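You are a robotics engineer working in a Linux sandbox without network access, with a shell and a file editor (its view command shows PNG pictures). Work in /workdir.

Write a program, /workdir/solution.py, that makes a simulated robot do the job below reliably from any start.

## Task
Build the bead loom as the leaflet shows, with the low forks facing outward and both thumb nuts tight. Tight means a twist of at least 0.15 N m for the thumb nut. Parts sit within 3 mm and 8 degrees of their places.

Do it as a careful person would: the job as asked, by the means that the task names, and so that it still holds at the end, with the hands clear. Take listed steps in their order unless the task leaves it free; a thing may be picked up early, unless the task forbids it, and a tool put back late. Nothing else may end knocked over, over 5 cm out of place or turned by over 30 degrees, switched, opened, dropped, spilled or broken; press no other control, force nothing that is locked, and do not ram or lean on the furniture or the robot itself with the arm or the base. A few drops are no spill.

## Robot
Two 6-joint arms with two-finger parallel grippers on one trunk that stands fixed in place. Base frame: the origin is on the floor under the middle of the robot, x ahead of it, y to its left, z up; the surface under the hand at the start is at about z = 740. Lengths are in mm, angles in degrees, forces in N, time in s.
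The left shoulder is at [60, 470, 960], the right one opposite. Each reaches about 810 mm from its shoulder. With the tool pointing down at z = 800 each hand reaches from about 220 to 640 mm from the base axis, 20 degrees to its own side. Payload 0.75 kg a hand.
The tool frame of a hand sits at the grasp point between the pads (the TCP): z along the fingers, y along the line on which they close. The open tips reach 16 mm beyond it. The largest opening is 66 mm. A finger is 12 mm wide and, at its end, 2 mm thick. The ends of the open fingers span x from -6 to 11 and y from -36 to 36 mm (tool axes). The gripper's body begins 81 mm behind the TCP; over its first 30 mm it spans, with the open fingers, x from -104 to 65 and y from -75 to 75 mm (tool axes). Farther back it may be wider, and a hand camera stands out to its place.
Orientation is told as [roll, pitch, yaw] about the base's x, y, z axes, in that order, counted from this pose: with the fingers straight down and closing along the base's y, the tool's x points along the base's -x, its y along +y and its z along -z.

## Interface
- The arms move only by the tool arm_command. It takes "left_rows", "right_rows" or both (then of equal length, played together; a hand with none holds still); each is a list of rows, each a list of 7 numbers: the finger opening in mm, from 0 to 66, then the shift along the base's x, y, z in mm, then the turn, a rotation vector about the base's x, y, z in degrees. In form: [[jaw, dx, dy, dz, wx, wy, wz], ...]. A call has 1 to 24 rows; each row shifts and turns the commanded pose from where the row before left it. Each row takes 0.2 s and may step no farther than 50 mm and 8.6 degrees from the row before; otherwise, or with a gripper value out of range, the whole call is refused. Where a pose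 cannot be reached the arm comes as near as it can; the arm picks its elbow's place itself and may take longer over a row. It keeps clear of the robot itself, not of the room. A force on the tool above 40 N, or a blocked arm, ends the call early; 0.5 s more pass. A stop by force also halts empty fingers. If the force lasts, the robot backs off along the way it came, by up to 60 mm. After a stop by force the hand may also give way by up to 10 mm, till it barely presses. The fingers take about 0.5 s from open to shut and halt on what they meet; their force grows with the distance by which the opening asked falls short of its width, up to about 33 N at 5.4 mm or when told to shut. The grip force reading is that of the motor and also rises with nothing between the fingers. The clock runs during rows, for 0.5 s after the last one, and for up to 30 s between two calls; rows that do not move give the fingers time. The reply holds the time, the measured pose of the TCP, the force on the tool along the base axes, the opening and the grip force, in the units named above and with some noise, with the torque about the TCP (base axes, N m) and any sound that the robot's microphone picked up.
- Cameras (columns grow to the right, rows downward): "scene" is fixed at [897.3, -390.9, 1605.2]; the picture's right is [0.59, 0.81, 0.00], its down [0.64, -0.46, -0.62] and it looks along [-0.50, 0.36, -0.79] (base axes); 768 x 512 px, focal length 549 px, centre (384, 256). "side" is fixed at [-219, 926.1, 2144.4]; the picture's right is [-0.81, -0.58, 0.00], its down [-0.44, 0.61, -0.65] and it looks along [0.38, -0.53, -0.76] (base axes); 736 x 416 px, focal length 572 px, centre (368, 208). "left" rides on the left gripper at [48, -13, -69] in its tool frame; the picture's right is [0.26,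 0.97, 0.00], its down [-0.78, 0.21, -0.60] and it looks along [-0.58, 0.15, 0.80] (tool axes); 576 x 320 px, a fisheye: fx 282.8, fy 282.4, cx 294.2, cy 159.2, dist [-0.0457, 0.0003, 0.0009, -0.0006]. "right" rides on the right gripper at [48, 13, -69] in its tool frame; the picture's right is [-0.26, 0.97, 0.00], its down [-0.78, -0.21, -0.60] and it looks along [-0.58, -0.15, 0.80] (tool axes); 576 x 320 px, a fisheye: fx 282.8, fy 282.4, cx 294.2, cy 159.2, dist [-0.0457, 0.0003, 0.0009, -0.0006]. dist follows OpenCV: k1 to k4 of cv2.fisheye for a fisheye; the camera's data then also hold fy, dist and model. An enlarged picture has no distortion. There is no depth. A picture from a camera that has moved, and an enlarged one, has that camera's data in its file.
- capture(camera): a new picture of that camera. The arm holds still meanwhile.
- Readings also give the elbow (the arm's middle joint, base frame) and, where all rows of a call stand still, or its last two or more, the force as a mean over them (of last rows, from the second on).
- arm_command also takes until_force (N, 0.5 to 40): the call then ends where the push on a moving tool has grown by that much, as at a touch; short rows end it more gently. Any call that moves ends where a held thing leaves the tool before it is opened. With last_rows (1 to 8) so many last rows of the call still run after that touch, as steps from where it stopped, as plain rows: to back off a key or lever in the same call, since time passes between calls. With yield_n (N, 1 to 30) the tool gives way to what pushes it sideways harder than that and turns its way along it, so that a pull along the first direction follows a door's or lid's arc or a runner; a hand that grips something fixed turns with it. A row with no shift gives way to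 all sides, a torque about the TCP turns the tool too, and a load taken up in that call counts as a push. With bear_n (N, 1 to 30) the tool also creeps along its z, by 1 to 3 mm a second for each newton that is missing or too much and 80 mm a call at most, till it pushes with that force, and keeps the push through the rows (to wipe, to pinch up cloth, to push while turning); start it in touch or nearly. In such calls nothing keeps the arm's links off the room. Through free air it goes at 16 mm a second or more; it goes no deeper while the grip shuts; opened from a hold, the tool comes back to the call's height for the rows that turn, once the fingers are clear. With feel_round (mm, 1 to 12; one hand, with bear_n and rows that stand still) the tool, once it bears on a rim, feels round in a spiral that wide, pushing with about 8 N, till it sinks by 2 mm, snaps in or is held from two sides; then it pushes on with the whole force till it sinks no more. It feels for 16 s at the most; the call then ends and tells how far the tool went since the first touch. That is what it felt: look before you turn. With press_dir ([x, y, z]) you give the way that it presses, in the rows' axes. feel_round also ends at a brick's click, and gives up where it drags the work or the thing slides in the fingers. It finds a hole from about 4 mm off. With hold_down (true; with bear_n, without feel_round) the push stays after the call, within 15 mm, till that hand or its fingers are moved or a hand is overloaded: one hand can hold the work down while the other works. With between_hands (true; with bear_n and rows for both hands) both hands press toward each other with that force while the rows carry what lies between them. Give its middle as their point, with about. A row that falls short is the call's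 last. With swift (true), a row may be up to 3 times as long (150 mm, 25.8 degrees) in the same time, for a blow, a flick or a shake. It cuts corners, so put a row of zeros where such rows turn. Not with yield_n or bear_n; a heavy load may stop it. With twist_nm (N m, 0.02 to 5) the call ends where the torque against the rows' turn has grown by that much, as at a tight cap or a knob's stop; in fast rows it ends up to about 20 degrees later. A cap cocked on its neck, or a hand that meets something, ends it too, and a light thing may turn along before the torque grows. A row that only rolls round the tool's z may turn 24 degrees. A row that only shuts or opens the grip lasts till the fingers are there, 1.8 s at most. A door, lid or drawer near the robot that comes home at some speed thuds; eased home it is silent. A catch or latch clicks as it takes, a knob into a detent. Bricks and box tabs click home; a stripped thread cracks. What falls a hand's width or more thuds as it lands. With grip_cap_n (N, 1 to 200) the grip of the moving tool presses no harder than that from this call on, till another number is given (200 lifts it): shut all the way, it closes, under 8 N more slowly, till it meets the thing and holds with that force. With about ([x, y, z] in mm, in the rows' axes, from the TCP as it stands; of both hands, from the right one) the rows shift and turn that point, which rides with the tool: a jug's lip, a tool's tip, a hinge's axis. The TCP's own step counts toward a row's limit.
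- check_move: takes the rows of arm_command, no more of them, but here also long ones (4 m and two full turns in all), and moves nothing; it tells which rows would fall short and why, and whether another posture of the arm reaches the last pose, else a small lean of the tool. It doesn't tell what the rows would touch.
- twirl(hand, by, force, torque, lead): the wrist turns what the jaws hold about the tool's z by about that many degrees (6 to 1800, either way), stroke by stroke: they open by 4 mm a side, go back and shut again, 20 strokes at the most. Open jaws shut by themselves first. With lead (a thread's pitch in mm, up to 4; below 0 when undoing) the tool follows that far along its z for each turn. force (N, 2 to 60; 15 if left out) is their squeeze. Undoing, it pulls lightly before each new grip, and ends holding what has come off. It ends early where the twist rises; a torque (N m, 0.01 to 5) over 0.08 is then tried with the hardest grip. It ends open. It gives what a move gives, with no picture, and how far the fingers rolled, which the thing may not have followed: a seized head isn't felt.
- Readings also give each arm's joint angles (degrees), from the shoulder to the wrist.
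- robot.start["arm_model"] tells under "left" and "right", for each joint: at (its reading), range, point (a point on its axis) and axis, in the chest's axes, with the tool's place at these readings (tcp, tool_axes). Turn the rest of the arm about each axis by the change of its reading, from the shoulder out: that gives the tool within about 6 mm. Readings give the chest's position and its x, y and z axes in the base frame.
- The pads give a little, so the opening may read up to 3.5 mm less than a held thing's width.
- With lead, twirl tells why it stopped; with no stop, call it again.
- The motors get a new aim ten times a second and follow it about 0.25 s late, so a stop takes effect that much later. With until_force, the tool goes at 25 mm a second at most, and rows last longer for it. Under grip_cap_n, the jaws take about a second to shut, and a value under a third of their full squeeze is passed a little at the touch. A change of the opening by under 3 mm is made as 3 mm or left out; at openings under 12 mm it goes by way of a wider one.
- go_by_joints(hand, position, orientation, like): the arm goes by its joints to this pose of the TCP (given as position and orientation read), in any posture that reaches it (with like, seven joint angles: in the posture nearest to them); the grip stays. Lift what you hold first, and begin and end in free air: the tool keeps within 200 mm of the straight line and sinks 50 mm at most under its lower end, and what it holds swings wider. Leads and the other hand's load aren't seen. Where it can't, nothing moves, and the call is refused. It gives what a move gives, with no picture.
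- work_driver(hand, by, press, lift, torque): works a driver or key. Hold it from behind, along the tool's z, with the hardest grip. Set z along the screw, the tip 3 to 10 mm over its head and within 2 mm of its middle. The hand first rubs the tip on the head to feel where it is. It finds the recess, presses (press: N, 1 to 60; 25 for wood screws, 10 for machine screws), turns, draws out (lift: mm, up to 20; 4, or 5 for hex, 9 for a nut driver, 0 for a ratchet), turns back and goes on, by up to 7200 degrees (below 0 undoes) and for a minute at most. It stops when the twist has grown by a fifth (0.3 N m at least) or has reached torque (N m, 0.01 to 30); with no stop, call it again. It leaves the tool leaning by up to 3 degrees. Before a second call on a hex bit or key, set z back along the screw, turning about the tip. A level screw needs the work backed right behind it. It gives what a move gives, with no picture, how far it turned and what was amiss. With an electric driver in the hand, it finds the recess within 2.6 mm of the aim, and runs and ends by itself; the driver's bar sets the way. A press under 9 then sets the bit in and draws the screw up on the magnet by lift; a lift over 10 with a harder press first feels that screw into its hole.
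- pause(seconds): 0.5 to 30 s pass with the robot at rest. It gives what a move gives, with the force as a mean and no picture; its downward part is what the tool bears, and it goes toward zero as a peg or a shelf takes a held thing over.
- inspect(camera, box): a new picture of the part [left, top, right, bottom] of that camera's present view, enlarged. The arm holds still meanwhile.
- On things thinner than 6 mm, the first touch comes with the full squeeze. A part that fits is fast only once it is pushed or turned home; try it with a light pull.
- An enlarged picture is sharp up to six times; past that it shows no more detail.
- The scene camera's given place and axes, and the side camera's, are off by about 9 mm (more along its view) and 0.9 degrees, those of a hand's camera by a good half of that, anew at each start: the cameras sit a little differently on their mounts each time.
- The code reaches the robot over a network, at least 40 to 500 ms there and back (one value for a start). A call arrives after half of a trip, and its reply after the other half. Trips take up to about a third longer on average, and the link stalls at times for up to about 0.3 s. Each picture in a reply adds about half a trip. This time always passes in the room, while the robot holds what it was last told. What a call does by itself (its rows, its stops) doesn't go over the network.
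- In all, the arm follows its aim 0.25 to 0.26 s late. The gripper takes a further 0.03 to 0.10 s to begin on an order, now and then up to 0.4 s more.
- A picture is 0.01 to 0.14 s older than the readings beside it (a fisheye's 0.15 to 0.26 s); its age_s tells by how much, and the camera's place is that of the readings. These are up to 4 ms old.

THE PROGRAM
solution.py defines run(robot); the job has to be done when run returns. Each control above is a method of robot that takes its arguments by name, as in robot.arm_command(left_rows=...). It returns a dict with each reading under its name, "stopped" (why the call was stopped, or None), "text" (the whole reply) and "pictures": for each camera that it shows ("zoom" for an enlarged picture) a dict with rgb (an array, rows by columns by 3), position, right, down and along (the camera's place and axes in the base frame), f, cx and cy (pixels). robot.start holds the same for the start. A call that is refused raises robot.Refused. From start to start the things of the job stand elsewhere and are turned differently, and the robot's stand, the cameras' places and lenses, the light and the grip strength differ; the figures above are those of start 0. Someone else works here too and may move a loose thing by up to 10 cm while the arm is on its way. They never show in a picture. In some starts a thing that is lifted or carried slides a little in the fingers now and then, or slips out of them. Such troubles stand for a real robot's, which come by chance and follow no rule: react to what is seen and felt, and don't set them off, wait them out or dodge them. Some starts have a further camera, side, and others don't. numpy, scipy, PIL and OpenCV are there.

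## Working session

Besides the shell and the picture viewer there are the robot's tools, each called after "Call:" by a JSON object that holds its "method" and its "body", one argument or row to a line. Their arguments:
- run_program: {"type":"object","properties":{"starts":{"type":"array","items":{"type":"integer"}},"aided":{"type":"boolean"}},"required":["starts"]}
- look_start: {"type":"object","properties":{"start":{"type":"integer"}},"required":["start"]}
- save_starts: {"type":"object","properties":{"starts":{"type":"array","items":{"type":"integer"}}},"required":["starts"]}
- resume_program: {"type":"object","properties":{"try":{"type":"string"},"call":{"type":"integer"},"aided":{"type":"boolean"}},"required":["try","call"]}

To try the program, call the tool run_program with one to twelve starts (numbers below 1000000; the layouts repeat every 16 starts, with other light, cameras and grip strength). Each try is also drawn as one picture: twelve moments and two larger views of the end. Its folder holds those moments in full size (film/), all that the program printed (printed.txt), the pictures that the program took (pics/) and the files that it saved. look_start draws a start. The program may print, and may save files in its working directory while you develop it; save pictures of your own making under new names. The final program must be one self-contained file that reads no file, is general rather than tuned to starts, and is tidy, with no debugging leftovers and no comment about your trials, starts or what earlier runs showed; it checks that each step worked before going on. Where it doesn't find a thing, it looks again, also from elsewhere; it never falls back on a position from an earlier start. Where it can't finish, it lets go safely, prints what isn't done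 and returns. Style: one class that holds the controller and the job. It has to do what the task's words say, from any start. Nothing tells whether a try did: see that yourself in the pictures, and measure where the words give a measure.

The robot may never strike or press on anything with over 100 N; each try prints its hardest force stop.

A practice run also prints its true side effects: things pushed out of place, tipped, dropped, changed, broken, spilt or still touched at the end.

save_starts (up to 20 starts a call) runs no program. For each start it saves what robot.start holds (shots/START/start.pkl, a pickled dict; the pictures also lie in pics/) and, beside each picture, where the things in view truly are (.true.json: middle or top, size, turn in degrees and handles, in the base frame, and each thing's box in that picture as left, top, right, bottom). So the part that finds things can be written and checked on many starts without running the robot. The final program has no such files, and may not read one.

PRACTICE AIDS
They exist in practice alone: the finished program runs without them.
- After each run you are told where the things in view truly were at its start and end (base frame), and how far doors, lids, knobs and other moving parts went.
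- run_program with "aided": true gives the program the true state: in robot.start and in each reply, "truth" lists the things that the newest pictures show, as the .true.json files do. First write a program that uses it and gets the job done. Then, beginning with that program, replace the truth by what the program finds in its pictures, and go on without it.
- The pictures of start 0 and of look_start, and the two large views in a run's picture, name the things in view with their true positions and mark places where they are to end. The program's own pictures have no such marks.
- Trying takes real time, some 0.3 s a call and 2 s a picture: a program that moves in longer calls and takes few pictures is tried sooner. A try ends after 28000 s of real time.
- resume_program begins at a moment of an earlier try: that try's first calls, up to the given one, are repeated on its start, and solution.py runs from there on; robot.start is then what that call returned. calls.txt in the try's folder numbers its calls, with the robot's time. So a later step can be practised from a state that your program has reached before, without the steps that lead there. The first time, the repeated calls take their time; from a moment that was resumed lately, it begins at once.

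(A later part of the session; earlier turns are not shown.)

```bash
cd /workdir && cat src/e_plan.py src/f_class.py
```

```text
# --------------------------------------------------------------------------- grips and room

NUT_OFFSET = 2.5
TRUNK_FRONT, TRUNK_TOP = 190.0, 845.0


def grip(point, spin, lean, back, width, cost=0.0):
    """A way to hold a part at a point: spun about the part's z, and leaning about the line on which the fingers close."""
    axes = about_z(spin) @ about_y(lean) @ TOOL_DOWN
    return Record(pose=frame(point - axes[:, 2] * back, axes), width=width, cost=cost + min(lean ** 2 / 900, 4), lean=lean)


def round_grips(low, top, width):
    """Grips across a round part from all sides; from above, the fingertips come down to the low height."""
    grips = []
    for lean in range(-171, 181, 9):
        slant = min(abs(lean), 180 - abs(lean))
        height = low + min(slant, 45) / 45 * (top / 2 + 1.5 - low)
        grips.append(grip((0, 0, height if abs(lean) <= 90 else top - height), 0, lean, 16 - min(slant, 45) / 6, width))
        grips[-1].pose = grips[-1].pose @ frame((-NUT_OFFSET, 0, 0))
    return grips


def upright_grips():
    grips = []
    for lean, spin in itertools.product(range(-135, 136, 9), (0, 180)):
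        if abs(lean) <= 45:
            grips += [grip((-10, 0, 46), spin, lean, 11, 12, 0.8), grip((4, 0, 26), spin + 90, lean, 9, 56, 1.5)]
        if abs(lean) >= 36:
            grips.append(grip((4, 0, 24), spin + 90, lean, 14, 56, 2.5))
        grips.append(grip((0, 0, 20), spin, lean, 12, 12))
    return grips


def shaft_grips(width):
    choices = [(0, 9 if width > 15 else 11, 0), (0, 13.5, 1.5), (-26, 12, 3), (26, 12, 3)]
    return [grip((0, along, 0), 90, lean, back, width, cost) for lean in range(-40, 41, 10) for along, back, cost in choices]


def handle_grips():
    """Shut fingertips in a mortise."""
    return [Record(pose=frame(axes=axes) @ frame((-2.8, 0, -7)), width=0, cost=(lean / 22) ** 2)
            for lean in (0, 10, 20, 30) for way in range(0, 360, 30 if lean else 360) for spin in (0, 180)
            for axes in [rotation(about_z(way)[:, 0] * lean) @ about_z(spin) @ TOOL_DOWN]]


def kind(shape, rests, grips=(), axis=None, turns=(np.eye(4),), sure=0.5):
    """A sort of thing: its shape, the poses in which it rests on a flat top (the right way up first), its grips, the
    axis about which it is round, the turns that leave it the same, and the least score of a true sighting."""
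    corners = abs(shape.bulks[:, :3]) + shape.bulks[:, 3:6]
    size = (np.linalg.norm(corners[:, :2], axis=1) + shape.bulks[:, 6]).max()
    rests = [frame(np.r_[-(axes @ shape.middle)[:2] * (tilt != 0), height], axes)
             for roll, tilt, height in rests for axes in [about_y(tilt) @ about_z(roll)]]
    return Record(shape=shape, rests=rests, grips=sorted(grips, key=lambda hold: hold.cost), axis=axis, turns=turns,
                  sure=sure, size=size)


def kinds():
    spins = [flat(0, 0, 0, angle) for angle in range(0, 360, 15)]
    rolls = [frame(axes=about_y(angle) @ about_z(end)) for angle in range(0, 360, 9) for end in (0, 180)]
    level = (0, 0, 0)
    return {
        "base": kind(base_shape(), [level]),
        "block": kind(block_shape(), [level]),
        "cradle": kind(cradle_shape(), [level], sure=0.4),
        "spool": kind(spool_shape(), [level, (0, 90, 16.7)], round_grips(12, SPOOL_HEIGHT, 33), 2, spins, 0.4),
        "nut": kind(nut_shape(), [level, (0, 90, 11.6), (0, 180, 13)], round_grips(3, 13, 24), 2, spins, 0.4),
        "cup": kind(cup_shape(), [level, (0, 90, 21), (0, 180, 28)], round_grips(12, 28, 42), 2, spins, 0.4),
        "upright": kind(upright_shape(), [(0, 0, TENON), (90, 90, 6), (-90, 90, 6), (180, 90, 24), (0, 90, 32)],
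                        upright_grips(), sure=0.45),
        "roller": kind(shaft_shape(10.8, 42.5, 5), [(0, 0, 10.8)], shaft_grips(22), 1, rolls, 0.35),
        "bar": kind(shaft_shape(6, 42, 2.5), [(0, 0, 6)], shaft_grips(12), 1, rolls, 0.3),
    }


def yaws(sort, rest, step):
    """The turns about the vertical that tell a resting thing apart."""
    if sort.axis is not None and abs(rest[2, sort.axis]) > 0.99:
        return [0.0]
    return np.arange(0, 180 if sort.axis == 1 else 360, step)


def tumbles(sort):
    """Poses over the origin in which a part that has fallen may lean on other things."""
    heights = (np.arange(180) + 0.5) / 90 - 1
    stances = []
    for number, height in enumerate(heights):
        for spin in range(0, 360, 15) if sort.axis is None else [0]:
            axes = about_z(137.508 * number) @ about_y(math.acos(height) / RADIAN) @ about_z(spin)
            axes = axes @ about_x(90) if sort.axis == 1 else axes
            stances.append(frame(np.r_[-(axes @ sort.shape.middle)[:2], -(sort.shape.edges[:, :3] @ axes[2]).min()], axes))
    return stances


def seat(sort, pose, depth, colour=None):
    """A place on the base for a sort of part, which goes in by this depth."""
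    return Record(sort=sort, pose=pose, depth=depth, colour=colour, thing=None)


def leaflet_steps():
    """The seats on the base, step by step."""
    def shafts(sort, fork, depth):
        return [seat(sort, flat(end * (122 + fork[0]), 30, PLATE + fork[1]), depth) for end in (1, -1)]

    return [
        [seat("spool", flat(*stud, PLATE), STUD_TOP - PLATE, colour) for colour, stud in STUDS.items()],
        [seat("nut", flat(*stud, NUT_FOOT), STUD_TOP - NUT_FOOT) for stud in STUDS.values()],
        [seat("cup", flat(*RECESS, PLATE - RECESS_DEPTH), RECESS_DEPTH)],
        [seat("upright", flat(x, y, PLATE, 0 if x > 0 else 180), TENON) for x, y in MORTISES],
        shafts("roller", LOW_FORK, 21.0),
        shafts("bar", HIGH_FORK, 16.5),
    ]


def distances(points, bulks):
    """For each point the distance to the nearest bulk, below zero inside one."""
    beyond = abs(points[..., None, :] - bulks[:, :3]) - bulks[:, 3:6]
    sideways = np.linalg.norm(np.maximum(beyond[..., :2], 0), axis=-1) + np.minimum(beyond[..., :2].max(-1), 0) - bulks[:, 6]
    outside = np.hypot(np.maximum(sideways, 0), np.maximum(beyond[..., 2], 0))
    return (outside + np.minimum(np.maximum(sideways, beyond[..., 2]), 0)).min(-1)


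def least_distance(points, obstacles):
    """The distance from the points to the nearest obstacle, as far as it is under 40 mm."""
    least = 40.0
    for place, sort in obstacles:
        near = points[np.linalg.norm(points - carry(place, sort.shape.middle), axis=1) < sort.shape.radius + 40]
        if len(near):
            least = min(least, distances(carry(inverse(place), near), sort.shape.bulks).min())
    return least


def trunk_distance(points):
    return np.maximum(points[:, 0] - TRUNK_FRONT, points[:, 2] - TRUNK_TOP).min()


def reach_strain(arm, wrists):
    """What it costs to hold the wrist at these places: nothing well within reach, OUT_OF_REACH and more beyond it."""
    offset = np.asarray(wrists) - arm.shoulder
    spare = arm.upper + arm.fore - np.linalg.norm(offset, axis=-1) - np.maximum(-offset[..., 2] - 10, 0) * 0.35
    return np.where(spare > 13, np.maximum(65 - spare, 0) ** 2 / 1200, OUT_OF_REACH + (13 - spare) * 0.15)


def strain(arm, pose):
    """What it costs to hold the tool at one or many poses: reach, joint limits and a straight wrist count."""
    cost, q = reach_strain(arm, pose[..., :3, 3] - pose[..., :3, 2] * arm.hand), joint_angles(arm, pose)
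    spare = np.minimum(q - arm.limits[0], arm.limits[1] - q)
    roll, bend, spin = q[..., 3], q[..., 4], q[..., 5]
    barred = (cost >= OUT_OF_REACH) | (spare < (0, 2.5, 2.5, 10, 10, 10)).any(-1) | (bend < 12) | (abs(roll) > 110)
    return np.where(barred, np.inf, cost + (np.maximum(35 - bend, 0) / 20) ** 2 + (spin / 300) ** 2 + (roll / 100) ** 2)


def grip_costs(arm, places, grips, turns):
    """Per place, grip and turn of a part onto itself, what the grip costs as far as the arm and the table decide it."""
    tools = np.array(places)[:, None, None] @ np.array(turns) @ np.array([hold.pose for hold in grips])[:, None]
    costs, steep = np.full(tools.shape[:3], np.inf), tools[..., 2, 2] < -0.5
    tools, corners = tools[steep], hand_corners(arm.side)
    low = (tools[:, 2, :3] @ corners.T).min(1, initial=0) + tools[:, 2, 3] < TABLE - 2
    costs[steep] = np.where(low, np.inf, strain(arm, tools) + (np.arccos(np.minimum(-tools[:, 2, 2], 1)) / RADIAN / 42) ** 2)
    return costs + np.array([hold.cost / 2 for hold in grips])[:, None]


def cheapest_path(costs, tolls, ends):
    """The cheapest way from place 0 to one of the end places, as (place, grip) pairs: taken up, set down, and so on.

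    costs holds a row for each place and a column for each grip; the toll of a place is paid for setting down there."""
    values = np.where(ends, tolls, np.inf)
    while True:
        onward = costs + values[:, None]
        totals = costs + onward.min(0)
        better = np.where(ends, values, totals.min(1) + tolls)
        if np.array_equal(better, values):
            break
        values = better
    path, place = [], 0
    while not ends[place] and totals[place].min() < np.inf:
        hold = totals[place].argmin()
        path += [(place, hold), (onward[:, hold].argmin(), hold)]
        place = path[-1][0]
    return path, totals[0].min()


def within_reach(arm, pose):
    wrist = pose[:3, 3] - pose[:3, 2] * arm.hand - arm.shoulder
    return shifted(pose, unit(wrist) * min(arm.upper + arm.fore - 11 - length(wrist), 0))


# --------------------------------------------------------------------------- sliding the base

OUT_OF_REACH = 8.0
PASS_ON = 3.0
SLIDING_RADIUS = 150.0
STRIDE = 10.0


def spun(stands, points):
    """Per stand (x, y, yaw) of the base, where points of the base lie over the table."""
    turn = np.exp(1j * RADIAN * stands[..., 2:])
    place = stands[..., :1] + 1j * stands[..., 1:2] + turn * (points[:, 0] + 1j * points[:, 1])
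    return np.stack([place.real, place.imag, TABLE + points[:, 2] + 0 * place.real], -1)


def gaps(stands, points):
    """Per stand of the base, how far points on the table lie outside its outline."""
    local = (points[:, 0] - stands[..., :1] + 1j * (points[:, 1] - stands[..., 1:2])) * np.exp(-1j * RADIAN * stands[..., 2:])
    x, y = abs(local.real) - 160, abs(local.imag) - 95
    return np.hypot(np.maximum(x, 0), np.maximum(y, 0)) + np.minimum(np.maximum(x, y), 0)


def slid(stand, handle, ways, count):
    """The stands that the base passes while a point of it is drawn along each of the ways."""
    stands, track = np.tile(stand, (len(ways), 1)), []
    for _ in range(count):
        lever = spun(stands, handle[None])[:, 0, :2] - stands[:, :2]
        across = lever[:, ::-1] * (-1, 1)
        turn = (across * ways).sum(1, keepdims=True) * STRIDE / (SLIDING_RADIUS ** 2 + handle[:2] @ handle[:2])
        stands = stands + np.c_[ways * STRIDE - across * turn, turn / RADIAN]
        track.append(stands)
    return np.stack(track, 1)


def wrist_places(arm, pose, grips, turns):
    """Where the wrist may be to hold a part at a pose, and what each choice costs."""
    choices = {}
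    for hold, turn in itertools.product(grips, turns):
        tool = pose @ turn @ hold.pose
        lean = angle_between(tool[:3, 2], -UP)
        if lean < 38:
            wrist = tool[:3, 3] - tool[:3, 2] * arm.hand
            key, cost = tuple(np.round(wrist[:2] / 35)), hold.cost + (lean / 30) ** 2
            choices[key] = min(choices.get(key, (np.inf,)), (cost, *wrist))
    choices = np.array(list(choices.values()))
    return choices[:, 1:], choices[:, 0]


# --------------------------------------------------------------------------- the robot at its job

WIDE_LENS = [60, 0, 516, 320]
JOINT_PLAY = np.array([0.3, 0.7, 0.4, 0.05, 0.05, 0.25])
JOINT_STIFFNESS = np.array([0.7, 1.6, 2.9, 0.2, 0.6, 0.26])
SLACK = spread(0.5, 0.5, 0.5, 0.12, 0.12, 0.12)
MODEL_ERROR = spread(0.12, 0.12, 0.12, 0.1, 0.1, 0.1)
SOCKETED = spread(0.3, 0.3, 0.2, 1, 0.5, 1)
NOTCHED = spread(0.8, 1.5, 0.5, 0.3, 0.1, 0.7)
SEATED, STANDING = spread(0.7, 0.7, 0.7, 1, 1, 1), spread(2.5, 2.5, 0.15, 0.2, 0.2, 3)
ROW_SHIFT, ROW_TURN, ROW_ROLL, ROWS = 42.0, 8.0, 23.0, 24
STROKE, LEAD_IN, PITCH = 270.0, 4.8, 1.0
WORK_AREA = ((190, 760), (-570, 570))
BEYOND_DOUBT = 0.15
MOST_SETBACKS = 14
TIGHT, FIRM_TWIST = 0.15, 0.2


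class Setback(Exception):
    """A step did not work out, and left it in doubt where these things are."""

    def __init__(self, reason, *things):
        super().__init__(reason)
        self.things = things


def read_pose(reading, name):
    roll, pitch, yaw = reading[name + "_orientation"]
    return frame(reading[name + "_position"], about_z(yaw) @ about_y(pitch) @ about_x(roll) @ TOOL_DOWN)


class LoomBuilder:
    """Keeps one Gaussian belief about arms, cameras and parts, moves the arms by it, and builds the loom."""

    def __init__(self, robot):
        self.robot = robot
        self.mean, self.doubt = np.zeros(0), np.zeros((0, 0))
        self.kinds = kinds()
        self.things = []
        self.arms = [self.new_arm(name) for name in ("left", "right")]
        self.cameras = [Record(name=name, picture=picture, slot=self.unknown(spread(8, 8, 10, 0.8, 0.8, 0.8)))
                        for name, picture in robot.start["pictures"].items() if name in ("scene", "side")]
        self.base = self.new_thing("base", "base")
        self.block = self.new_thing("block", "parts block")
        self.cradle = self.new_thing("cradle", "bar cradle")
        self.spools = {colour: self.new_thing("spool", colour + " spool", colour) for colour in STUDS}
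        self.nuts = [self.new_thing("nut", "thumb nut") for _ in STUDS]
        self.cup = self.new_thing("cup", "bead cup")
        self.uprights = [self.new_thing("upright", "upright") for _ in SOCKETS]
        self.rollers = [self.new_thing("roller", "warp roller") for _ in range(2)]
        self.bars = [self.new_thing("bar", "spring bar") for _ in range(2)]
        for upright, socket in zip(self.uprights, SOCKETS):
            self.put(upright, flat(*socket, BLOCK), SOCKETED, self.block)
        for shaft, (x, z) in zip(self.rollers + self.bars, NOTCHES):
            self.put(shaft, flat(x, 0, z), NOTCHED, self.cradle)
        self.steps = leaflet_steps()
        self.front, self.back, self.far_views = None, 650.0, []

    # ----------------------------------------------------------------------- belief

    def unknown(self, doubt):
        """Adds six unknowns to the belief and gives their indices."""
        slot = np.arange(6) + len(self.mean)
        self.mean, self.doubt = np.r_[self.mean, np.zeros(6)], np.pad(self.doubt, (0, 6))
        self.loosen(slot, doubt)
        return slot

    def loosen(self, slot, doubt, memory=1.0):
        """Adds doubt to six unknowns, of whose past value only the given share is kept."""
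        self.mean[slot] *= memory
        self.doubt[slot] *= memory
        self.doubt[:, slot] *= memory
        self.doubt[np.ix_(slot, slot)] += doubt

    def new_arm(self, name):
        start = self.robot.start
        arm = arm_geometry(name, start)
        arm.zeros = self.unknown(spread(1.0, 0.9, 1.1, 3.5, 2.5, 3.0))
< truncated lines 316-402 >
... view.given, view.limbs = None, camera, view.pose, self.limbs(None)
        return view

    def viewpoint(self, view, mean):
        if view.arm:
            return self.tool(view.arm, view.q, mean) @ nudged(view.arm.lens, mean[view.arm.eye])
        return nudged(view.given, mean[view.camera.slot])

    def limbs(self, looking):
        """The solids of both hands, and of the arms but the one that looks."""
        solids, corners = [], np.array(list(itertools.product((-32, 32), repeat=3)))
        for arm in self.arms:
            solids += placed(hand_solids(round(arm.opening)), self.tool(arm))
            if arm is not looking:
                elbow, wrist, _ = skeleton(arm, arm.q)
                solids += [hull(np.vstack([corners + a, corners + b])) for a, b in ((arm.shoulder, elbow), (elbow, wrist))]
        return solids

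    def blockers(self, view, spared):
        """The solids that may hide something from the view: the arms and all things but the spared ones."""
        return view.limbs + [solid for thing in self.known(spared) for solid in placed(thing.kind.shape.solids, self.pose(thing))]

    def sight(self, view, shape, where, blockers, leeway=MODEL_ERROR):
        """Fits a shape whose pose is where(mean) to the view, without changing the belief."""
        view.pose = self.viewpoint(view, self.mean)
        expected = where(self.mean)
        slopes = np.zeros((6, len(self.mean)))
        for index in range(0, len(self.mean), 6):
            for offset, step in enumerate([None] + list(np.eye(6))):
                mean = self.mean.copy()
                mean[index:index + 6] += 0.01 * (np.arange(1, 7) ** 0.5 if step is None else step)
                twist = twist_between(expected, view.pose @ inverse(self.viewpoint(view, mean)) @ where(mean)) / 0.01
                if step is not None:
                    slopes[:, index + offset - 1] = twist
                elif abs(twist).max() < 1e-4:
                    break
        doubt = slopes @ self.doubt @ slopes.T + leeway
        fit = locate(view, shape, expected, doubt, blockers)
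        fit.doubt, fit.slopes, fit.twist = doubt, slopes, twist_between(expected, fit.pose)
        fit.surprise = math.sqrt(fit.twist @ np.linalg.solve(doubt, fit.twist))
        return fit

    def learn(self, fit):
        gain = self.doubt @ fit.slopes.T @ np.linalg.inv(fit.doubt)
        settled = np.linalg.inv(np.linalg.inv(fit.doubt) + fit.weight)
        self.mean = self.mean + gain @ fit.twist
        self.doubt = self.doubt - gain @ (fit.doubt - settled) @ gain.T

    def observe(self, view, thing, least=0.0):
        """Measures a thing in a view; tells whether it was seen where it is believed."""
        parts, shape = self.family(thing)
        fit = self.sight(view, shape, lambda mean: self.pose(thing, mean), self.blockers(view, [thing, *parts]))
        if fit.count < 20 or fit.score < max(thing.kind.sure, least):
            return False
        self.learn(fit)
        return True

    def expect(self, view, thing):
        """Measures a thing that has to be in the view, after the parent that bears it."""
        unseen = [thing.parent] if thing.parent and not self.observe(view, thing.parent) else []
        if not self.observe(view, thing):
            raise Setback(f"the {thing.name} is not seen where it should be", *unseen, thing)

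    def see_fingers(self, view):
        """Learns from the open fingers' edges how the camera sits on the hand, once three views agree on it."""
        arm = view.arm
        fit = self.sight(view, finger_shape(arm.opening), lambda mean: self.tool(arm, None, mean), [])
        if fit.score > 0.8:
            arm.tips.append(carry(inverse(view.pose) @ fit.pose, (3, 0, 16)))
            if sum(length(tip - arm.tips[-1]) < 0.6 for tip in arm.tips) >= 3:
                self.learn(fit)
                arm.gauged = True

    # ----------------------------------------------------------------------- moving

    def note(self, reading):
        for arm in self.arms:
            arm.read = read_pose(reading, arm.name)
            arm.q, arm.opening = joint_angles(arm, arm.read), reading[arm.name + "_width"]
            arm.force, arm.twist = np.array(reading[arm.name + "_force"]), -arm.read[:3, 2] @ reading[arm.name + "_moment"]
            arm.joints = list(reading[arm.name + "_joint angles"])

    def play(self, arm, aims, rest=0, **options):
        """Moves the arm's aim through these joint angles; tells whether it ran to the end."""
        rows = []
        for start, end in zip([arm.aim] + list(aims), aims):
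            count, excess = 1, 2.0
            turn = ROW_TURN if abs(end - start)[:5].max() > 1e-9 else ROW_ROLL
            while excess > 1:
                poses = [tool_pose(arm, q) for q in np.linspace(start, end, count + 1)]
                steps = np.array([twist_between(a, b) for a, b in zip(poses, poses[1:])])
                excess = max(np.linalg.norm(steps[:, :3], axis=1).max() / ROW_SHIFT,
                             np.linalg.norm(steps[:, 3:], axis=1).max() / turn)
                count = math.ceil(count * excess)
            rows += steps.tolist()
        rows = [[float(arm.jaw)] + row for row in rows + [[0.0] * 6] * rest]
        before = arm.q
        for first in range(0, len(rows), ROWS):
            reading = self.robot.arm_command(**{arm.name + "_rows": rows[first:first + ROWS]}, **options)
            self.note(reading)
            if reading["stopped"] or "out of reach" in reading["text"]:
                for either in self.arms:
                    either.adrift = True
                self.take_aim(arm)
                return False
        if len(aims):
            arm.aim = aims[-1]
        lag, moved = arm.aim - arm.q, arm.q - before
        if moved[1] > 0.35 and arm.force[2] < 8:
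            arm.sag = lag[1]
        arm.centre = np.where(abs(moved) > 0.15, lag - np.sign(moved) * JOINT_PLAY,
                              np.clip(arm.centre, lag - JOINT_PLAY, lag + JOINT_PLAY))
        return True

    def take_aim(self, arm):
        """A call that ends early leaves the commanded poses unknown; this sets one to hold its arm where it is."""
        arm.aim = arm.q + arm.centre
        pose = tool_pose(arm, arm.aim)
        axes = pose[:3, :3] @ TOOL_DOWN
        angles = [heading(axes[2, :0:-1]), -math.asin(axes[2, 0]) / RADIAN, heading(axes[:2, 0])]
        try:
            self.note(self.robot.go_by_joints(hand=arm.name, position=pose[:3, 3].tolist(), orientation=angles, like=arm.joints))
            arm.adrift = False
        except self.robot.Refused:
            arm.aim = arm.q

    def aim_for(self, arm, q, start):
        """The aim under which the joints, coming from start, stop at q in spite of friction and sag."""
        way = q - start
        share = np.clip(abs(way) / 0.08, 0, 1) ** 2
        return q + share * (arm.centre + np.sign(way) * JOINT_PLAY) + (1 - share) * (arm.aim - arm.q)

    def steer(self, arm, *poses, rest=0):
        """A short move through free air, by way of these poses."""
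        stops = [arm.q] + [self.readings_for(arm, within_reach(arm, pose)) for pose in poses]
        self.nudge(arm, [self.aim_for(arm, q, before) for before, q in zip(stops, stops[1:])], rest, keep=0.0)
        arm.free = None

    def nudge(self, arm, aims, rest=0, keep=1.0):
        """Plays aims that may meet a load; of the known sag, which a load would falsify, this share is kept."""
        centre = arm.centre
        whole = self.play(arm, aims, rest)
        if arm.held and not arm.jaw and abs(arm.opening - arm.width) > 4:
            raise Setback(f"the {arm.held.name} has left the fingers", arm.held)
        if not whole:
            raise Setback("the arm was stopped")
        arm.centre = arm.centre + keep * (centre - arm.centre)

    def set_jaw(self, arm, opening):
        arm.jaw = float(np.clip(opening, 0, 66))
        self.nudge(arm, [], 2)

    def clearance(self, arm, pose, opening, obstacles, load=None):
        """The least distance from the hand, and its load, to the obstacles, the table, the trunk and the leaflet.

        The fingertips count as a little higher than they are: they may come close to what lies under them."""
        hand = hand_points(round(opening), arm.side)
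        points = carry(pose, hand) + UP * np.maximum(hand[:, 2:] - 2, 0) / 2
        points = points if load is None else np.vstack([points, carry(pose, load)])
        heights = points[:, 2] - TABLE
        behind = (self.back + 0.35 * heights - points[:, 0])[heights < 330]
        near = least_distance(points[heights < 135], obstacles)
        return min(behind.min(initial=40), trunk_distance(points), heights.min(), near)

    def obstacles(self, spared=()):
        return [(self.pose(thing), thing.kind) for thing in self.known(spared) if not thing.holder]

    def travel(self, arm, pose, rest=0):
        """Goes up, across and down to a pose, as low as the things on the table allow."""
        for other in self.arms:
            if other is not arm:
                self.park(other)
        self.fly(arm, pose)
        self.steer(arm, pose, rest=rest)

    def fly(self, arm, pose):
        if arm.adrift:
            self.take_aim(arm)
        obstacles, start = self.obstacles(), self.tool(arm)
        load = carry(self.own_pose(arm.held), arm.held.kind.shape.edges[::6, :3]) if arm.held else None
        opening = arm.opening if arm.held else max(arm.jaw, arm.opening)
        for height in np.arange(min(start[2, 3], pose[2, 3]), TABLE + 330, 20):
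            ends = [self.readings_for(arm, within_reach(arm, shifted(end, UP * max(height - end[2, 3], 0))))
                    for end in (start, pose)]
            count = int(abs(ends[1] - ends[0]) @ (0.5, 0.4, 0.3, 0.2, 0.2, 0.1)) + 3
            if all(self.clearance(arm, self.tool(arm, q), opening, obstacles, load) > 22 for q in np.linspace(*ends, count)):
                break
        last = self.readings_for(arm, within_reach(arm, shifted(pose, UP * min(max(height - pose[2, 3], 0), 15))))
        stops = [arm.q, ends[0], ends[1], last]
        aims = [self.aim_for(arm, q, before) for before, q in zip(stops, stops[1:]) if abs(q - before).max() > 0.3]
        if aims:
            self.nudge(arm, aims, keep=0.0)

    def park(self, arm):
        home = frame(arm.shoulder + (230, -20 * arm.side, 20), TOOL_DOWN)
        if length(self.tool(arm)[:3, 3] - home[:3, 3]) > 40:
            self.fly(arm, home)

    def point_slopes(self, arm, point):
        """Shift of a point of the tool, and turn of the tool, per degree of each joint."""
        slopes = jacobian(arm, arm.q)
        slopes[:3] += np.cross(slopes[3:].T * RADIAN, self.tool(arm)[:3, :3] @ point).T
        return slopes

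    def wrist_change(self, arm, point, move):
        """The turns of the wrist's joints, which have the least play, that move a point of the tool by x, y and yaw."""
        return np.r_[0, 0, 0, np.linalg.solve(self.point_slopes(arm, point)[[0, 1, 5], 3:], move)]

    def astray(self, arm, goal, point):
        """The x, y and yaw that would bring a point of the tool right over its goal."""
        tool = self.tool(arm)
        return np.r_[(carry(goal, point) - carry(tool, point))[:2], twist_between(tool, goal)[5]]

    def sink(self, arm, goal, point, step, gain=0.6):
        """Lowers the tool by a step while the wrist keeps a point of it over its goal.

        Tells whether the tool has come to bear on something."""
        slopes, height = self.point_slopes(arm, point), self.miss(arm, goal, point)[1]
        change = np.linalg.solve(slopes, [0, 0, -step, 0, 0, 0])
        change += gain * self.wrist_change(arm, point, self.astray(arm, goal, point))
        if step >= 1:
            change[1] += max(arm.sag - (arm.aim - arm.q)[1] - 0.25, 0)
        centre = arm.centre
        shake = [arm.aim + change + (0, 0, 0, 0, 0, 2.5)] if step < 1 else []
        self.nudge(arm, shake + [arm.aim + change], keep=0.4)
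        sunk = height - self.miss(arm, goal, point)[1]
        if sunk > 0.6 * step + 0.3 or not arm.free:
            arm.free = Record(force=min(arm.force[2], arm.free.force + 2 if arm.free else 8), lag=arm.aim - arm.q, owed=0.0)
        elif step:
            arm.centre = centre
            arm.free.owed += step - sunk
        return arm.force[2] > arm.free.force + 8 or (sunk < 0.6 and arm.free.owed > 8)

    def miss(self, arm, goal, point):
        """How far a point of the tool lies beside and above its goal."""
        offset = carry(self.tool(arm), point) - carry(goal, point)
        return length(offset[:2]), offset[2]

    def settle(self, arm, goal, point, height, tolerance):
        """Comes down to this height above the goal with the point right over it, or until the hand touches."""
        patience = 5
        for _ in range(20):
            beside, above = self.miss(arm, goal, point)
            left = above - height
            if left < 0.8:
                patience -= 1
                if beside < tolerance or patience < 0:
                    break
            if left > 22 or beside > 5:
                self.steer(arm, shifted(goal, UP * (height + max(left / 2.5, 9))))
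            elif self.sink(arm, goal, point, np.clip(left - 0.5, 0, max(2.0, 0.45 * left))):
                self.unload(arm)
                break
        beside, above = self.miss(arm, goal, point)
        if beside > 2.5 or above > height + 3.5:
            raise Setback("the hand did not come to rest at its goal")

    def lower(self, arm, goal, point, mouth):
        """Lowers the tool until it is at its goal or bears lightly on something, and gives the height that is left."""
        above = self.miss(arm, goal, point)[1]
        for _ in range(30):
            step = 2.5 if above > mouth - 5 else np.clip(above - 3, 2.5, 8)
            bearing = self.sink(arm, goal, point, step, 0.5 if above > mouth - 1.5 else 0.0)
            above = self.miss(arm, goal, point)[1]
            if bearing or above < -0.5 or (above < 1.5 and arm.free.owed > 3):
                break
        return above

    def unload(self, arm):
        """Takes back what the aim has gone on since the hand last sank freely."""
        self.nudge(arm, [arm.q + arm.free.lag])
        arm.free.owed = 0.0

    def stir(self, arm, goal, point, radius):
        """Leads a point of the tool round a small level circle about its goal, so that a part that bears on a rim drops in."""
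        astray = self.astray(arm, goal, point)
        circle = [about_z(heading(astray) + angle)[:, 0] * radius for angle in range(0, 405, 45)] + [np.zeros(3)]
        self.nudge(arm, [arm.aim + self.wrist_change(arm, point, astray + offset) for offset in circle])

    def rise(self, arm, height, rest=0):
        start = self.tool(arm)
        self.steer(arm, shifted(start, UP * min(5, height / 2)))
        self.steer(arm, shifted(start, UP * height * 0.4), shifted(start, UP * height), rest=rest)
```

```bash
cd /workdir && cat src/g_choose.py src/h_skills.py
```

```text
    # ----------------------------------------------------------------------- choosing grips

    def room_cost(self, arm, pose, opening, obstacles):
        """What the lack of room costs when the hand comes down to a pose and goes up again."""
        cost = 0.0
        for lift in (0, 10, 25, 50):
            room = self.clearance(arm, shifted(pose, UP * lift), opening, obstacles)
            if room < 3:
                return np.inf
            cost += max(10 - room, 0) ** 2 / 80
        return cost

    def best_turn(self, arm, thing, place, hold, rough, obstacles):
        """The full cost of a grip on the thing at a place, and the turn of the thing onto itself that makes it least."""
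        best, obstacles = (np.inf, None), obstacles + [(place, thing.kind)]
        for index in np.argsort(rough):
            if rough[index] >= best[0]:
                break
            turn = thing.kind.turns[index]
            cost = rough[index] + self.room_cost(arm, place @ turn @ hold.pose, min(hold.width + 16, 66), obstacles)
            if cost < best[0]:
                best = cost, turn
        return best

    def berth(self, parent, pose, toll=0.0, seat=None):
        """A place for a part, on the table or on a parent."""
        return Record(parent=parent, pose=pose, place=self.pose(parent) @ pose if parent else pose, toll=toll, seat=seat)

    def free_berths(self, thing, rests, keep_off=None):
        """Places on the table and on the base, within reach of either arm or both, where the thing may rest like this."""
        size = thing.kind.size if len(rests) == 1 else max(thing.kind.size, thing.kind.shape.radius)
        spots = [self.berth(None, flat(x, y, TABLE)) for x in np.arange(self.front + size + 10, self.back - 90, 25)
                 for y in range(-450, 451, 25)]
        spots = [spot for spot in spots if keep_off is None or gaps(keep_off, spot.place[None, :3, 3]).min() > 65]
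        spots += [self.berth(self.base, flat(x, y, PLATE)) for x in range(-70, 71, 20) for y in range(-5, 76, 20) if y + size < 105]
        places = np.array([spot.place[:3, 3] for spot in spots])
        room = np.min([distances(carry(inverse(pose), places + UP * 15), sort.shape.bulks) if sort is not self.base.kind else
                       np.where(places[:, 2] > TABLE + 1, 99, distances(carry(inverse(pose), places), sort.shape.bulks))
                       for pose, sort in self.obstacles([thing])], 0) - size
        tolls = np.where(room < 12, np.inf, np.maximum(45 - room, 0) ** 2 / 600)
        tolls += np.linalg.norm(places - self.pose(thing)[:3, 3], axis=1) / 800
        spans = [np.linalg.norm(places[:, :2] - arm.shoulder[:2], axis=1) for arm in self.arms]
        left, right = [(np.maximum(span - 500, 0) ** 2 + np.maximum(380 - span, 0) ** 2) / 4000 for span in spans]
        chosen = {index for far, count in ((left, 3), (right, 3), (left + right, 5))
                  for index in distinct(places, -tolls - far, 38, count)}
        return [self.berth(spots[index].parent, spots[index].pose @ flat(0, 0, 0, yaw) @ rest, PASS_ON + tolls[index] / 2)
                for index in sorted(chosen) for rest in rests for yaw in yaws(thing.kind, rest, 30)]

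    def route(self, thing, goals, stops=()):
        """The first move on the thing's cheapest way to one of the goals, on which it may be gripped anew at the stops."""
        arms, grips = self.arms, thing.kind.grips
        if thing.holder:
            arms, grips = [thing.holder], [Record(pose=inverse(self.own_pose(thing)), width=thing.holder.width, cost=0, lean=0)]
        berths = [self.berth(None, self.pose(thing), np.inf), *stops, *goals]
        holds, obstacles, turns = list(itertools.product(arms, grips)), self.obstacles([thing]), {}
        rough = np.hstack([grip_costs(arm, [berth.place for berth in berths], grips, thing.kind.turns) for arm in arms])
        if thing.sort == "nut" and berths[-1].seat:
            rough[-1, [hold.lean != 0 for _, hold in holds]] = np.inf
        costs, tolls = rough.min(2), np.array([berth.toll for berth in berths])
        if thing.holder:
            costs[0], turns[0, 0] = 0.0, np.eye(4)
        while True:
            path, cost = cheapest_path(costs, tolls, np.arange(len(berths)) > len(stops))
            if not path:
                return Record(cost=np.inf)
            if all(edge in turns for edge in path):
                (arm, hold), berth = holds[path[0][1]], berths[path[1][0]]
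                return Record(thing=thing, arm=arm, grip=hold, start=turns[path[0]], parent=berth.parent, seat=berth.seat,
                              pose=berth.pose @ turns[path[1]], cost=cost)
            for place, index in set(path) - set(turns):
                costs[place, index], turns[place, index] = self.best_turn(
                    holds[index][0], thing, berths[place].place, holds[index][1], rough[place, index], obstacles)

    def next_move(self, things, seat):
        """The first move on the cheapest way of one of the things to the seat."""
        goals = [self.berth(self.base, seat.pose, seat=seat)]
        for rests in (things[0].kind.rests[:1], things[0].kind.rests):
            move = min((self.route(thing, goals, self.free_berths(thing, rests)) for thing in things), key=lambda move: move.cost)
            if move.cost < np.inf:
                return move
        raise Setback(f"no grip brings the {things[0].name} to its place", *things)

    # ----------------------------------------------------------------------- choosing where the base stands

    def stand(self):
        pose = self.pose(self.base)
        return np.array([*pose[:2, 3], heading(pose[:2, 0])])

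    def stand_cost(self, stands):
        """How hard the open seats are to reach, for each of these stands of the base."""
        total = np.zeros(stands.shape[:-1])
        for seat in (seat for step in self.steps for seat in step if not seat.thing and seat.sort != "spool"):
            sort = self.kinds[seat.sort]
            if not hasattr(seat, "wrists"):
                seat.wrists = wrist_places(self.arms[0], seat.pose, sort.grips[:1 if seat.sort == "nut" else None], sort.turns)
            wrists, costs = spun(stands, seat.wrists[0]), seat.wrists[1]
            rack = {"upright": self.block, "roller": self.cradle, "bar": self.cradle}.get(seat.sort)
            efforts = [(reach_strain(arm, wrists) * (2 if seat.sort == "nut" else 1) + costs).min(-1)
                       + (PASS_ON if rack and self.pose(rack)[1, 3] * arm.side > 0 else 0) for arm in self.arms]
            total += np.minimum(*efforts)
        if any(not seat.thing for seat in self.steps[-1]):
            spots = spun(stands, rectangle(0, 35, PLATE, 70, 40, 70))[..., :2]
            total += sum(np.maximum(np.linalg.norm(spots - arm.shoulder[:2], axis=-1) - 580, 0) ** 2
                         for arm in self.arms).min(-1) / 1200
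        overhang = self.front - spun(stands, rectangle(0, 0, 0, 160, 95, 40))[..., 0].min(-1)
        return total + np.maximum(overhang, 0) ** 2 / 600

    def slides(self, start):
        """All short and long pulls at a mortise that may follow a start, each with its cost."""
        ways = np.array([about_z(angle)[:2, 0] for angle in range(0, 360, 15)])
        walls = np.vstack([carry(self.pose(rack), rectangle(0, 0, 0, 100, 62, 8)[:, :3]) for rack in (self.block, self.cradle)]
                          + [line((self.back - 30, -300, 0), (self.back - 30, 300, 0), 10)[:, :3]])
        loose = [thing for thing in self.known() if thing.kind.grips and not thing.parent and not thing.holder]
        places = np.array([self.pose(thing)[:3, 3] for thing in loose]).reshape(-1, 3)
        sizes = np.array([thing.kind.size for thing in loose])
        least_gap = min(14, gaps(start.stand, walls).min() - 0.5)
        leeway = np.minimum(sizes + 14, gaps(start.stand, places) - 0.5)
        options = []
        for arm, seat in itertools.product(self.arms, (seat for seat in self.steps[3] if not seat.thing)):
            handle = seat.pose[:3, 3]
            if length((spun(start.stand, handle[None])[0] - arm.shoulder)[:2]) > 650:
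                continue
            stands = slid(start.stand, handle, ways, 24)
            span = np.linalg.norm((spun(stands, handle[None])[..., 0, :] - arm.shoulder)[..., :2], axis=-1)
            blocked = (gaps(stands, walls).min(-1) < least_gap) | (span > 650) | (span < 270) | (stands[..., 0] < self.front + 55)
            swept = np.maximum.accumulate(gaps(stands, places) < leeway, 1) | start.swept
            effort = start.effort + 1.2 + np.arange(1, 25) * STRIDE / 150 + np.maximum.accumulate(span.clip(570) - 570, 1) / 50
            costs = effort + swept.sum(-1) * 2.0 + self.stand_cost(stands)
            for way, step in np.argwhere(~np.maximum.accumulate(blocked, 1)):
                pull = Record(arm=arm, handle=handle, track=stands[way, :step + 1], way=ways[way])
                options.append(Record(pulls=start.pulls + [pull], stand=stands[way, step], swept=swept[way, step],
                                      effort=effort[way, step], cost=costs[way, step], loose=loose))
        return options

    def slide_plans(self):
        """Sequences of up to three pulls that leave the base at a better stand, the best first."""
        here = Record(pulls=[], stand=self.stand(), swept=False, effort=0.0)
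        plans, starts = [], [here]
        for _ in range(3):
            options = [option for start in starts for option in self.slides(start)]
            if not options:
                break
            places = np.array([option.stand for option in options]) * (1, 1, 2.5)
            starts = [options[index] for index in distinct(places, [-option.cost for option in options], 35, 10)]
            plans += starts
        limit = self.stand_cost(here.stand) - 1.0
        return sorted((plan for plan in plans if plan.cost < limit), key=lambda plan: plan.cost)

    # ----------------------------------------------------------------------- taking and placing

    def take(self, move):
        """Looks at the thing from close by, grips it as planned and lifts it clear."""
        arm, hold, thing = move.arm, move.grip, move.thing
        planned = self.pose(thing)
        arm.jaw = 66.0
        self.travel(arm, shifted(planned @ move.start @ hold.pose, UP * 70), 1)
        self.expect(self.look(arm), thing)
        place = self.pose(thing) @ move.start
        goal = place @ hold.pose
        arm.jaw = min(hold.width + 16, 66.0)
        self.steer(arm, shifted(goal, UP * 45), shifted(goal, UP * 20))
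        self.settle(arm, goal, np.array([0, 0, 10.0]), 0, 1.3)
        self.set_jaw(arm, 0)
        if abs(arm.opening + 1.0 - hold.width) > 3.5:
            self.set_jaw(arm, hold.width + 16)
            raise Setback(f"the grip on the {thing.name} missed", thing)
        rest = inverse(self.tool(arm)) @ place
        rest[1, 3] -= carry(rest, hold.pose[:3, 3] + hold.pose[:3, 2] * 10)[1]
        self.put(thing, rest, spread(1, 0.6, 0.8, 2, 2, 2), holder=arm)
        arm.width = arm.opening
        self.rise(arm, 45)

    def see_held(self, arm, view):
        """Measures how the held thing lies in the fingers, where it may have slid."""
        thing = arm.held
        for slide in (spread(1, 0.1, 1, 0.5, 2.5, 0.5), spread(5, 0.5, 6, 2, 10, 3)):
            self.loosen(thing.slot, slide)
            if abs(arm.opening - arm.width) < 3 and self.observe(view, thing):
                return
        raise Setback(f"the {thing.name} is not seen in the hand")

    def hover(self, arm, parent, pose, mouth):
        """Brings the held thing to just above the mouth of its place, looking at both on the way.

        Gives the tool's goal and the point of the tool at which the thing will touch first."""
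        thing = arm.held

        def goal():
            return (self.pose(parent) @ pose if parent else pose) @ inverse(self.own_pose(thing))

        self.travel(arm, shifted(goal(), UP * (mouth + 48)), 1)
        for height in (mouth + 20, mouth + 13):
            view = self.look(arm)
            if parent:
                self.expect(view, parent)
            self.see_held(arm, view)
            self.steer(arm, shifted(goal(), UP * height), rest=int(height > mouth + 15))
        point = carry(self.own_pose(thing), (0, 0, -TENON) if thing.sort == "upright" and pose[2, 2] > 0.9 else (0, 0, 0))
        self.settle(arm, goal(), point, mouth + 2, 0.8 if mouth else 2.0)
        return goal(), point

    def insert(self, arm, goal, point, mouth):
        """Lowers the held thing, stirring it where it bears on a rim; tells whether it went all the way."""
        left, radii = self.lower(arm, goal, point, mouth), [8.0, 6.0, 4.0, 2.0]
        while left > (2.2 if mouth else 4.0):
            if not radii:
                return False
            self.stir(arm, goal, point, radii.pop())
            stuck, left = left, self.miss(arm, goal, point)[1]
            if left < stuck - 1.2:
                left = self.lower(arm, goal, point, mouth)
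        return True

    def place(self, arm, move):
        """Sets the held thing down as planned; where it stays on a rim, lifts it and aims anew."""
        mouth, pose = move.seat.depth if move.seat else 0.0, move.pose
        for _ in range(4):
            if self.insert(arm, *self.hover(arm, move.parent, pose, mouth), mouth):
                return self.let_go(arm, move.parent, pose, SEATED if move.seat else STANDING)
            self.unload(arm)
            self.rise(arm, 35)
            self.loosen(self.base.slot, spread(1, 1, 0.01, 0.01, 0.01, 0.4))
        raise Setback(f"the {arm.held.name} does not go in")

    def let_go(self, arm, parent, pose, doubt):
        """Opens the fingers, draws the hand up and looks where the thing has come to rest."""
        thing = arm.held
        self.unload(arm)
        self.set_jaw(arm, arm.opening + 15)
        self.put(thing, pose, doubt, parent)
        self.rise(arm, 60)
        self.set_jaw(arm, 66)
        self.expect(self.look(arm), thing)

    def carry_out(self, move):
        """Takes a thing and puts it at a seat or a free spot."""
        self.take(move)
        if move.seat and move.thing.sort == "nut":
            self.start_nut(move.arm, move.seat)
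        else:
            self.place(move.arm, move)

    # ----------------------------------------------------------------------- thumb nuts

    def stroke(self, arm, nut, angle, **options):
        """Turns the gripped nut clockwise about its own axis; tells whether the stroke ran to its end."""
        start, axis, aims = tool_pose(arm, arm.aim), frame((NUT_OFFSET, 0, 0)), []
        for turn in np.linspace(0, angle, math.ceil(angle / 7.9) + 1)[1:]:
            aims.append(joint_angles(arm, start @ axis @ flat(0, 0, 0, turn) @ inverse(axis)))
        centre = arm.centre
        whole = self.play(arm, aims, **options)
        arm.centre = centre
        if abs(arm.opening - arm.width) > 3:
            raise Setback("the thumb nut has left the fingers", nut)
        return whole

    def see_nut(self, arm, nut):
        """Looks at the nut on its stud, with which the base may have been drawn along."""
        self.loosen(self.base.slot, spread(3, 3, 0.01, 0.01, 0.01, 1))
        self.loosen(nut.slot, spread(0.1, 0.1, 1, 0.3, 0.3, 0.1))
        self.expect(self.look(arm), nut)

    def regrip(self, arm, nut):
        """Opens the fingers, turns the wrist back and grips the nut again, the tips just clear of the spool."""
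        self.set_jaw(arm, 42)
        back = np.r_[arm.aim[:5], -STROKE / 2 * arm.side]
        turn = tool_pose(arm, back)[:3, :3] - tool_pose(arm, arm.aim)[:3, :3]
        self.nudge(arm, [back, joint_angles(arm, shifted(tool_pose(arm, back), -turn[:, 0] * NUT_OFFSET))], 1)
        self.see_nut(arm, nut)
        point, foot = np.array([NUT_OFFSET, 0, 16]), self.pose(nut)[:3, 3]
        goal = frame(foot, self.tool(arm)[:3, :3]) @ frame(-point)
        arm.free = None
        for count in range(18):
            beside, above = self.miss(arm, goal, point)
            if above < max(TABLE + NUT_FOOT + 0.5 - foot[2], -3):
                self.steer(arm, shifted(goal, UP * 3))
                self.nudge(arm, [arm.aim + np.eye(6)[1] * (arm.sag - (arm.aim - arm.q)[1]) / 2])
            elif above < 4.2 + count / 10 and beside < 1.3 + count / 15:
                break
            elif self.sink(arm, goal, point, 2.0 * (above >= 4.2)):
                self.unload(arm)
                break
        beside, above = self.miss(arm, goal, point)
        if above < 7 and beside < 3:
            self.set_jaw(arm, 0)
        if abs(arm.opening - 23) > 2.5:
            raise Setback("the grip on the thumb nut missed", nut)
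        arm.width = arm.opening

    def tighten(self, arm, nut):
        """Turns the nut on until the fingers slip, again and again from the angle at which they bite on its flutes.

        Gives the twists that this took, each paired with the twist of the empty wrist."""
        twists, roll = [], np.eye(6)[5] * arm.side
        for count in range(6):
            if count:
                self.set_jaw(arm, 0)
            self.stroke(arm, nut, 14)
            loaded = arm.twist
            back = 13 if loaded > 0.29 else 5
            self.set_jaw(arm, 32)
            self.nudge(arm, [arm.aim - (back + 6) * roll, arm.aim - back * roll])
            twists.append((loaded, arm.twist))
        return twists

    def start_nut(self, arm, seat):
        """Sets the held nut on its stud and gives it the first stroke."""
        nut = arm.held
        turn = min(nut.kind.turns, key=lambda turn: abs(STROKE / 2 + arm.side * joint_angles(
            arm, self.pose(self.base) @ seat.pose @ turn @ inverse(self.own_pose(nut)))[5]))
        start = shifted(seat.pose @ turn, UP * (seat.depth - LEAD_IN))
        goal, point = self.hover(arm, self.base, start, LEAD_IN)
        if angle_between(goal[:3, 2], -UP) > 7 or length(point[:2] - (NUT_OFFSET, 0)) > 4:
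            raise Setback("the thumb nut has slid in the fingers")
        self.lower(arm, goal, point, LEAD_IN)
        in_hand = self.own_pose(nut)
        self.put(nut, start, spread(0.3, 0.3, 1, 1, 1, 1), self.base)
        for _ in range(3):
            self.stroke(arm, nut, STROKE / 3)
            if self.miss(arm, goal, point)[1] > 2:
                self.stir(arm, goal, point, 2.0)
        if self.miss(arm, goal, point)[1] > 2:
            self.put(nut, in_hand, spread(1, 1, 1, 2, 2, 2), holder=arm)
            raise Setback("the thumb nut does not go onto its stud")

    def reach_for(self, nut):
        """The arm whose fingers are round a nut on its stud; if there is none, the best one is brought there."""
        for arm in self.arms:
            if length(self.tool(arm)[:3, 3] - self.pose(nut)[:3, 3]) < 25:
                return arm
        options = []
        for arm in self.arms:
            axes = about_z(heading(self.pose(nut)[:3, 3] - arm.shoulder) - STROKE / 2) @ TOOL_DOWN
            pose = frame(self.pose(nut)[:3, 3] + UP * 3, axes) @ frame((-NUT_OFFSET, 0, -16))
            options.append((strain(arm, pose), arm, pose))
        cost, arm, pose = min(options, key=lambda option: option[0])
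        if cost == np.inf:
            raise Setback("the thumb nut on its stud is out of reach")
        arm.jaw = 42.0
        self.travel(arm, shifted(pose, UP * 40))
        self.settle(arm, pose, np.array([NUT_OFFSET, 0, 16]), 3, 1.5)
        return arm

    def run_down(self, nut):
        """Turns a nut on its stud stroke by stroke until the twist rises, then tightens it."""
        arm, twists, seated = self.reach_for(nut), [], False
        for _ in range(22):
            self.regrip(arm, nut)
            if not seated:
                seated = not self.stroke(arm, nut, STROKE, twist_nm=0.1) or arm.twist > 0.3
                nut.rest = shifted(nut.rest, -UP * np.clip(self.pose(nut)[2, 3] - TABLE - NUT_FOOT, 0, PITCH * STROKE / 360))
                continue
            twists += self.tighten(arm, nut)
            loaded, empty = np.array(twists).T
            nut.twist = np.sort(loaded)[-3:].mean() - empty.mean()
            if nut.twist < TIGHT / 2:
                twists, seated = [], False
            elif len(twists) >= (12 if nut.twist > FIRM_TWIST else 24):
                self.set_jaw(arm, 42)
                self.rise(arm, 50)
                self.set_jaw(arm, 66)
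                return self.see_nut(arm, nut)
        raise Setback("the thumb nut does not get tight", nut)

    # ----------------------------------------------------------------------- sliding the base

    def pull(self, pull):
        """Draws the base along a planned track by the shut fingertips in a mortise."""
        arm, obstacles = pull.arm, self.obstacles([self.base])
        stands = [self.stand(), *pull.track]

        def tool_at(stand, hold):
            return flat(*stand[:2], TABLE, stand[2]) @ frame(pull.handle) @ hold.pose

        def cost(hold):
            poses = [tool_at(stands[index], hold) for index in (0, len(stands) // 2, -1)]
            if trunk_distance(carry(shifted(poses[-1], np.r_[pull.way * 18, -6]), hand_points(0, arm.side))) < 0:
                return np.inf
            return hold.cost + sum(strain(arm, pose) + self.room_cost(arm, pose, 0, obstacles) for pose in poses) / 3

        hold = min(handle_grips(), key=cost)
        if cost(hold) == np.inf:
            return False
        arm.jaw = 66.0
        self.travel(arm, shifted(tool_at(self.stand(), hold), UP * 70), 1)
        self.expect(self.look(arm), self.base)
        self.set_jaw(arm, 0)
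        goal, tip = tool_at(self.stand(), hold), np.array([2.8, 0, 16])
        self.steer(arm, shifted(goal, UP * 28))
        self.settle(arm, goal, tip, 11, 2.0)
        if self.lower(arm, goal, tip, 9) > 4:
            raise Setback("the fingertips did not find the mortise", self.base)
        for first in range(0, len(pull.track), 6):
            leg = [self.stand(), *pull.track[first:first + 6]]
            self.drag(arm, [tool_at(stand, hold) for stand in leg[1:]], tip, pull.way)
            x, y, yaw = min(leg, key=lambda stand: self.miss(arm, tool_at(stand, hold), tip)[0])
            self.put(self.base, flat(x, y, TABLE, yaw), spread(12, 12, 0.3, 0.1, 0.1, 4))
            self.expect(self.look(arm), self.base)
            if length((self.stand() - leg[-1]) * (1, 1, 2.5)) > 18:
                break
        self.ease(arm)
        self.rise(arm, 50)
        self.loosen(self.base.slot, spread(2, 2, 0.05, 0.02, 0.02, 1))
        self.set_jaw(arm, 66)
        self.expect(self.look(arm), self.base)
        return True

    def drag(self, arm, track, tip, way):
        """Leads the loaded fingertips along a track, the aim running ahead as far as it takes."""
        goal = track[-1]
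        for _ in range(len(track) + 8):
            here = carry(self.tool(arm), tip)
            left = (carry(goal, tip) - here)[:2] @ way
            if left < 3 or length(tool_pose(arm, arm.aim)[:3, 3] - arm.read[:3, 3]) > 70:
                break
            near = track[max(len(track) - 1 - int(left / STRIDE), 0)]
            off = (carry(near, tip) - here - UP * 1.5) * (0.5, 0.5, 0.8)
            off[:2] += way * (min(left, 14) - off[:2] @ way)
            spin = wrapped(heading(near[:2, 1]) - heading(self.tool(arm)[:2, 1]))
            change = np.linalg.solve(self.point_slopes(arm, tip), np.r_[off, 0, 0, spin / 2])
            if trunk_distance(carry(tool_pose(arm, arm.aim + change), hand_points(0, arm.side))) < -5:
                break
            self.nudge(arm, [arm.aim + change / 2, arm.aim + change])

    def ease(self, arm):
        """Takes the aim back to where the hand has got, so that it no longer pulls."""
        aim = tool_pose(arm, arm.aim)
        self.nudge(arm, [joint_angles(arm, shifted(aim, (arm.read - aim)[:3, 3] * (1, 1, 0)))])

    def bring_base_near(self):
        """Slides the base, with loose parts first set out of its way, until the open seats are within easy reach."""
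        for _ in range(12):
            for plan in self.slide_plans():
                swept = [thing for thing, hit in zip(plan.loose, plan.swept) if hit]
                if swept:
                    track = np.vstack([pull.track for pull in plan.pulls])
                    move = self.route(swept[0], self.free_berths(swept[0], swept[0].kind.rests[:1], track))
                    if move.cost < np.inf:
                        self.carry_out(move)
                        break
                elif self.pull(plan.pulls[0]):
                    break
            else:
                return
```

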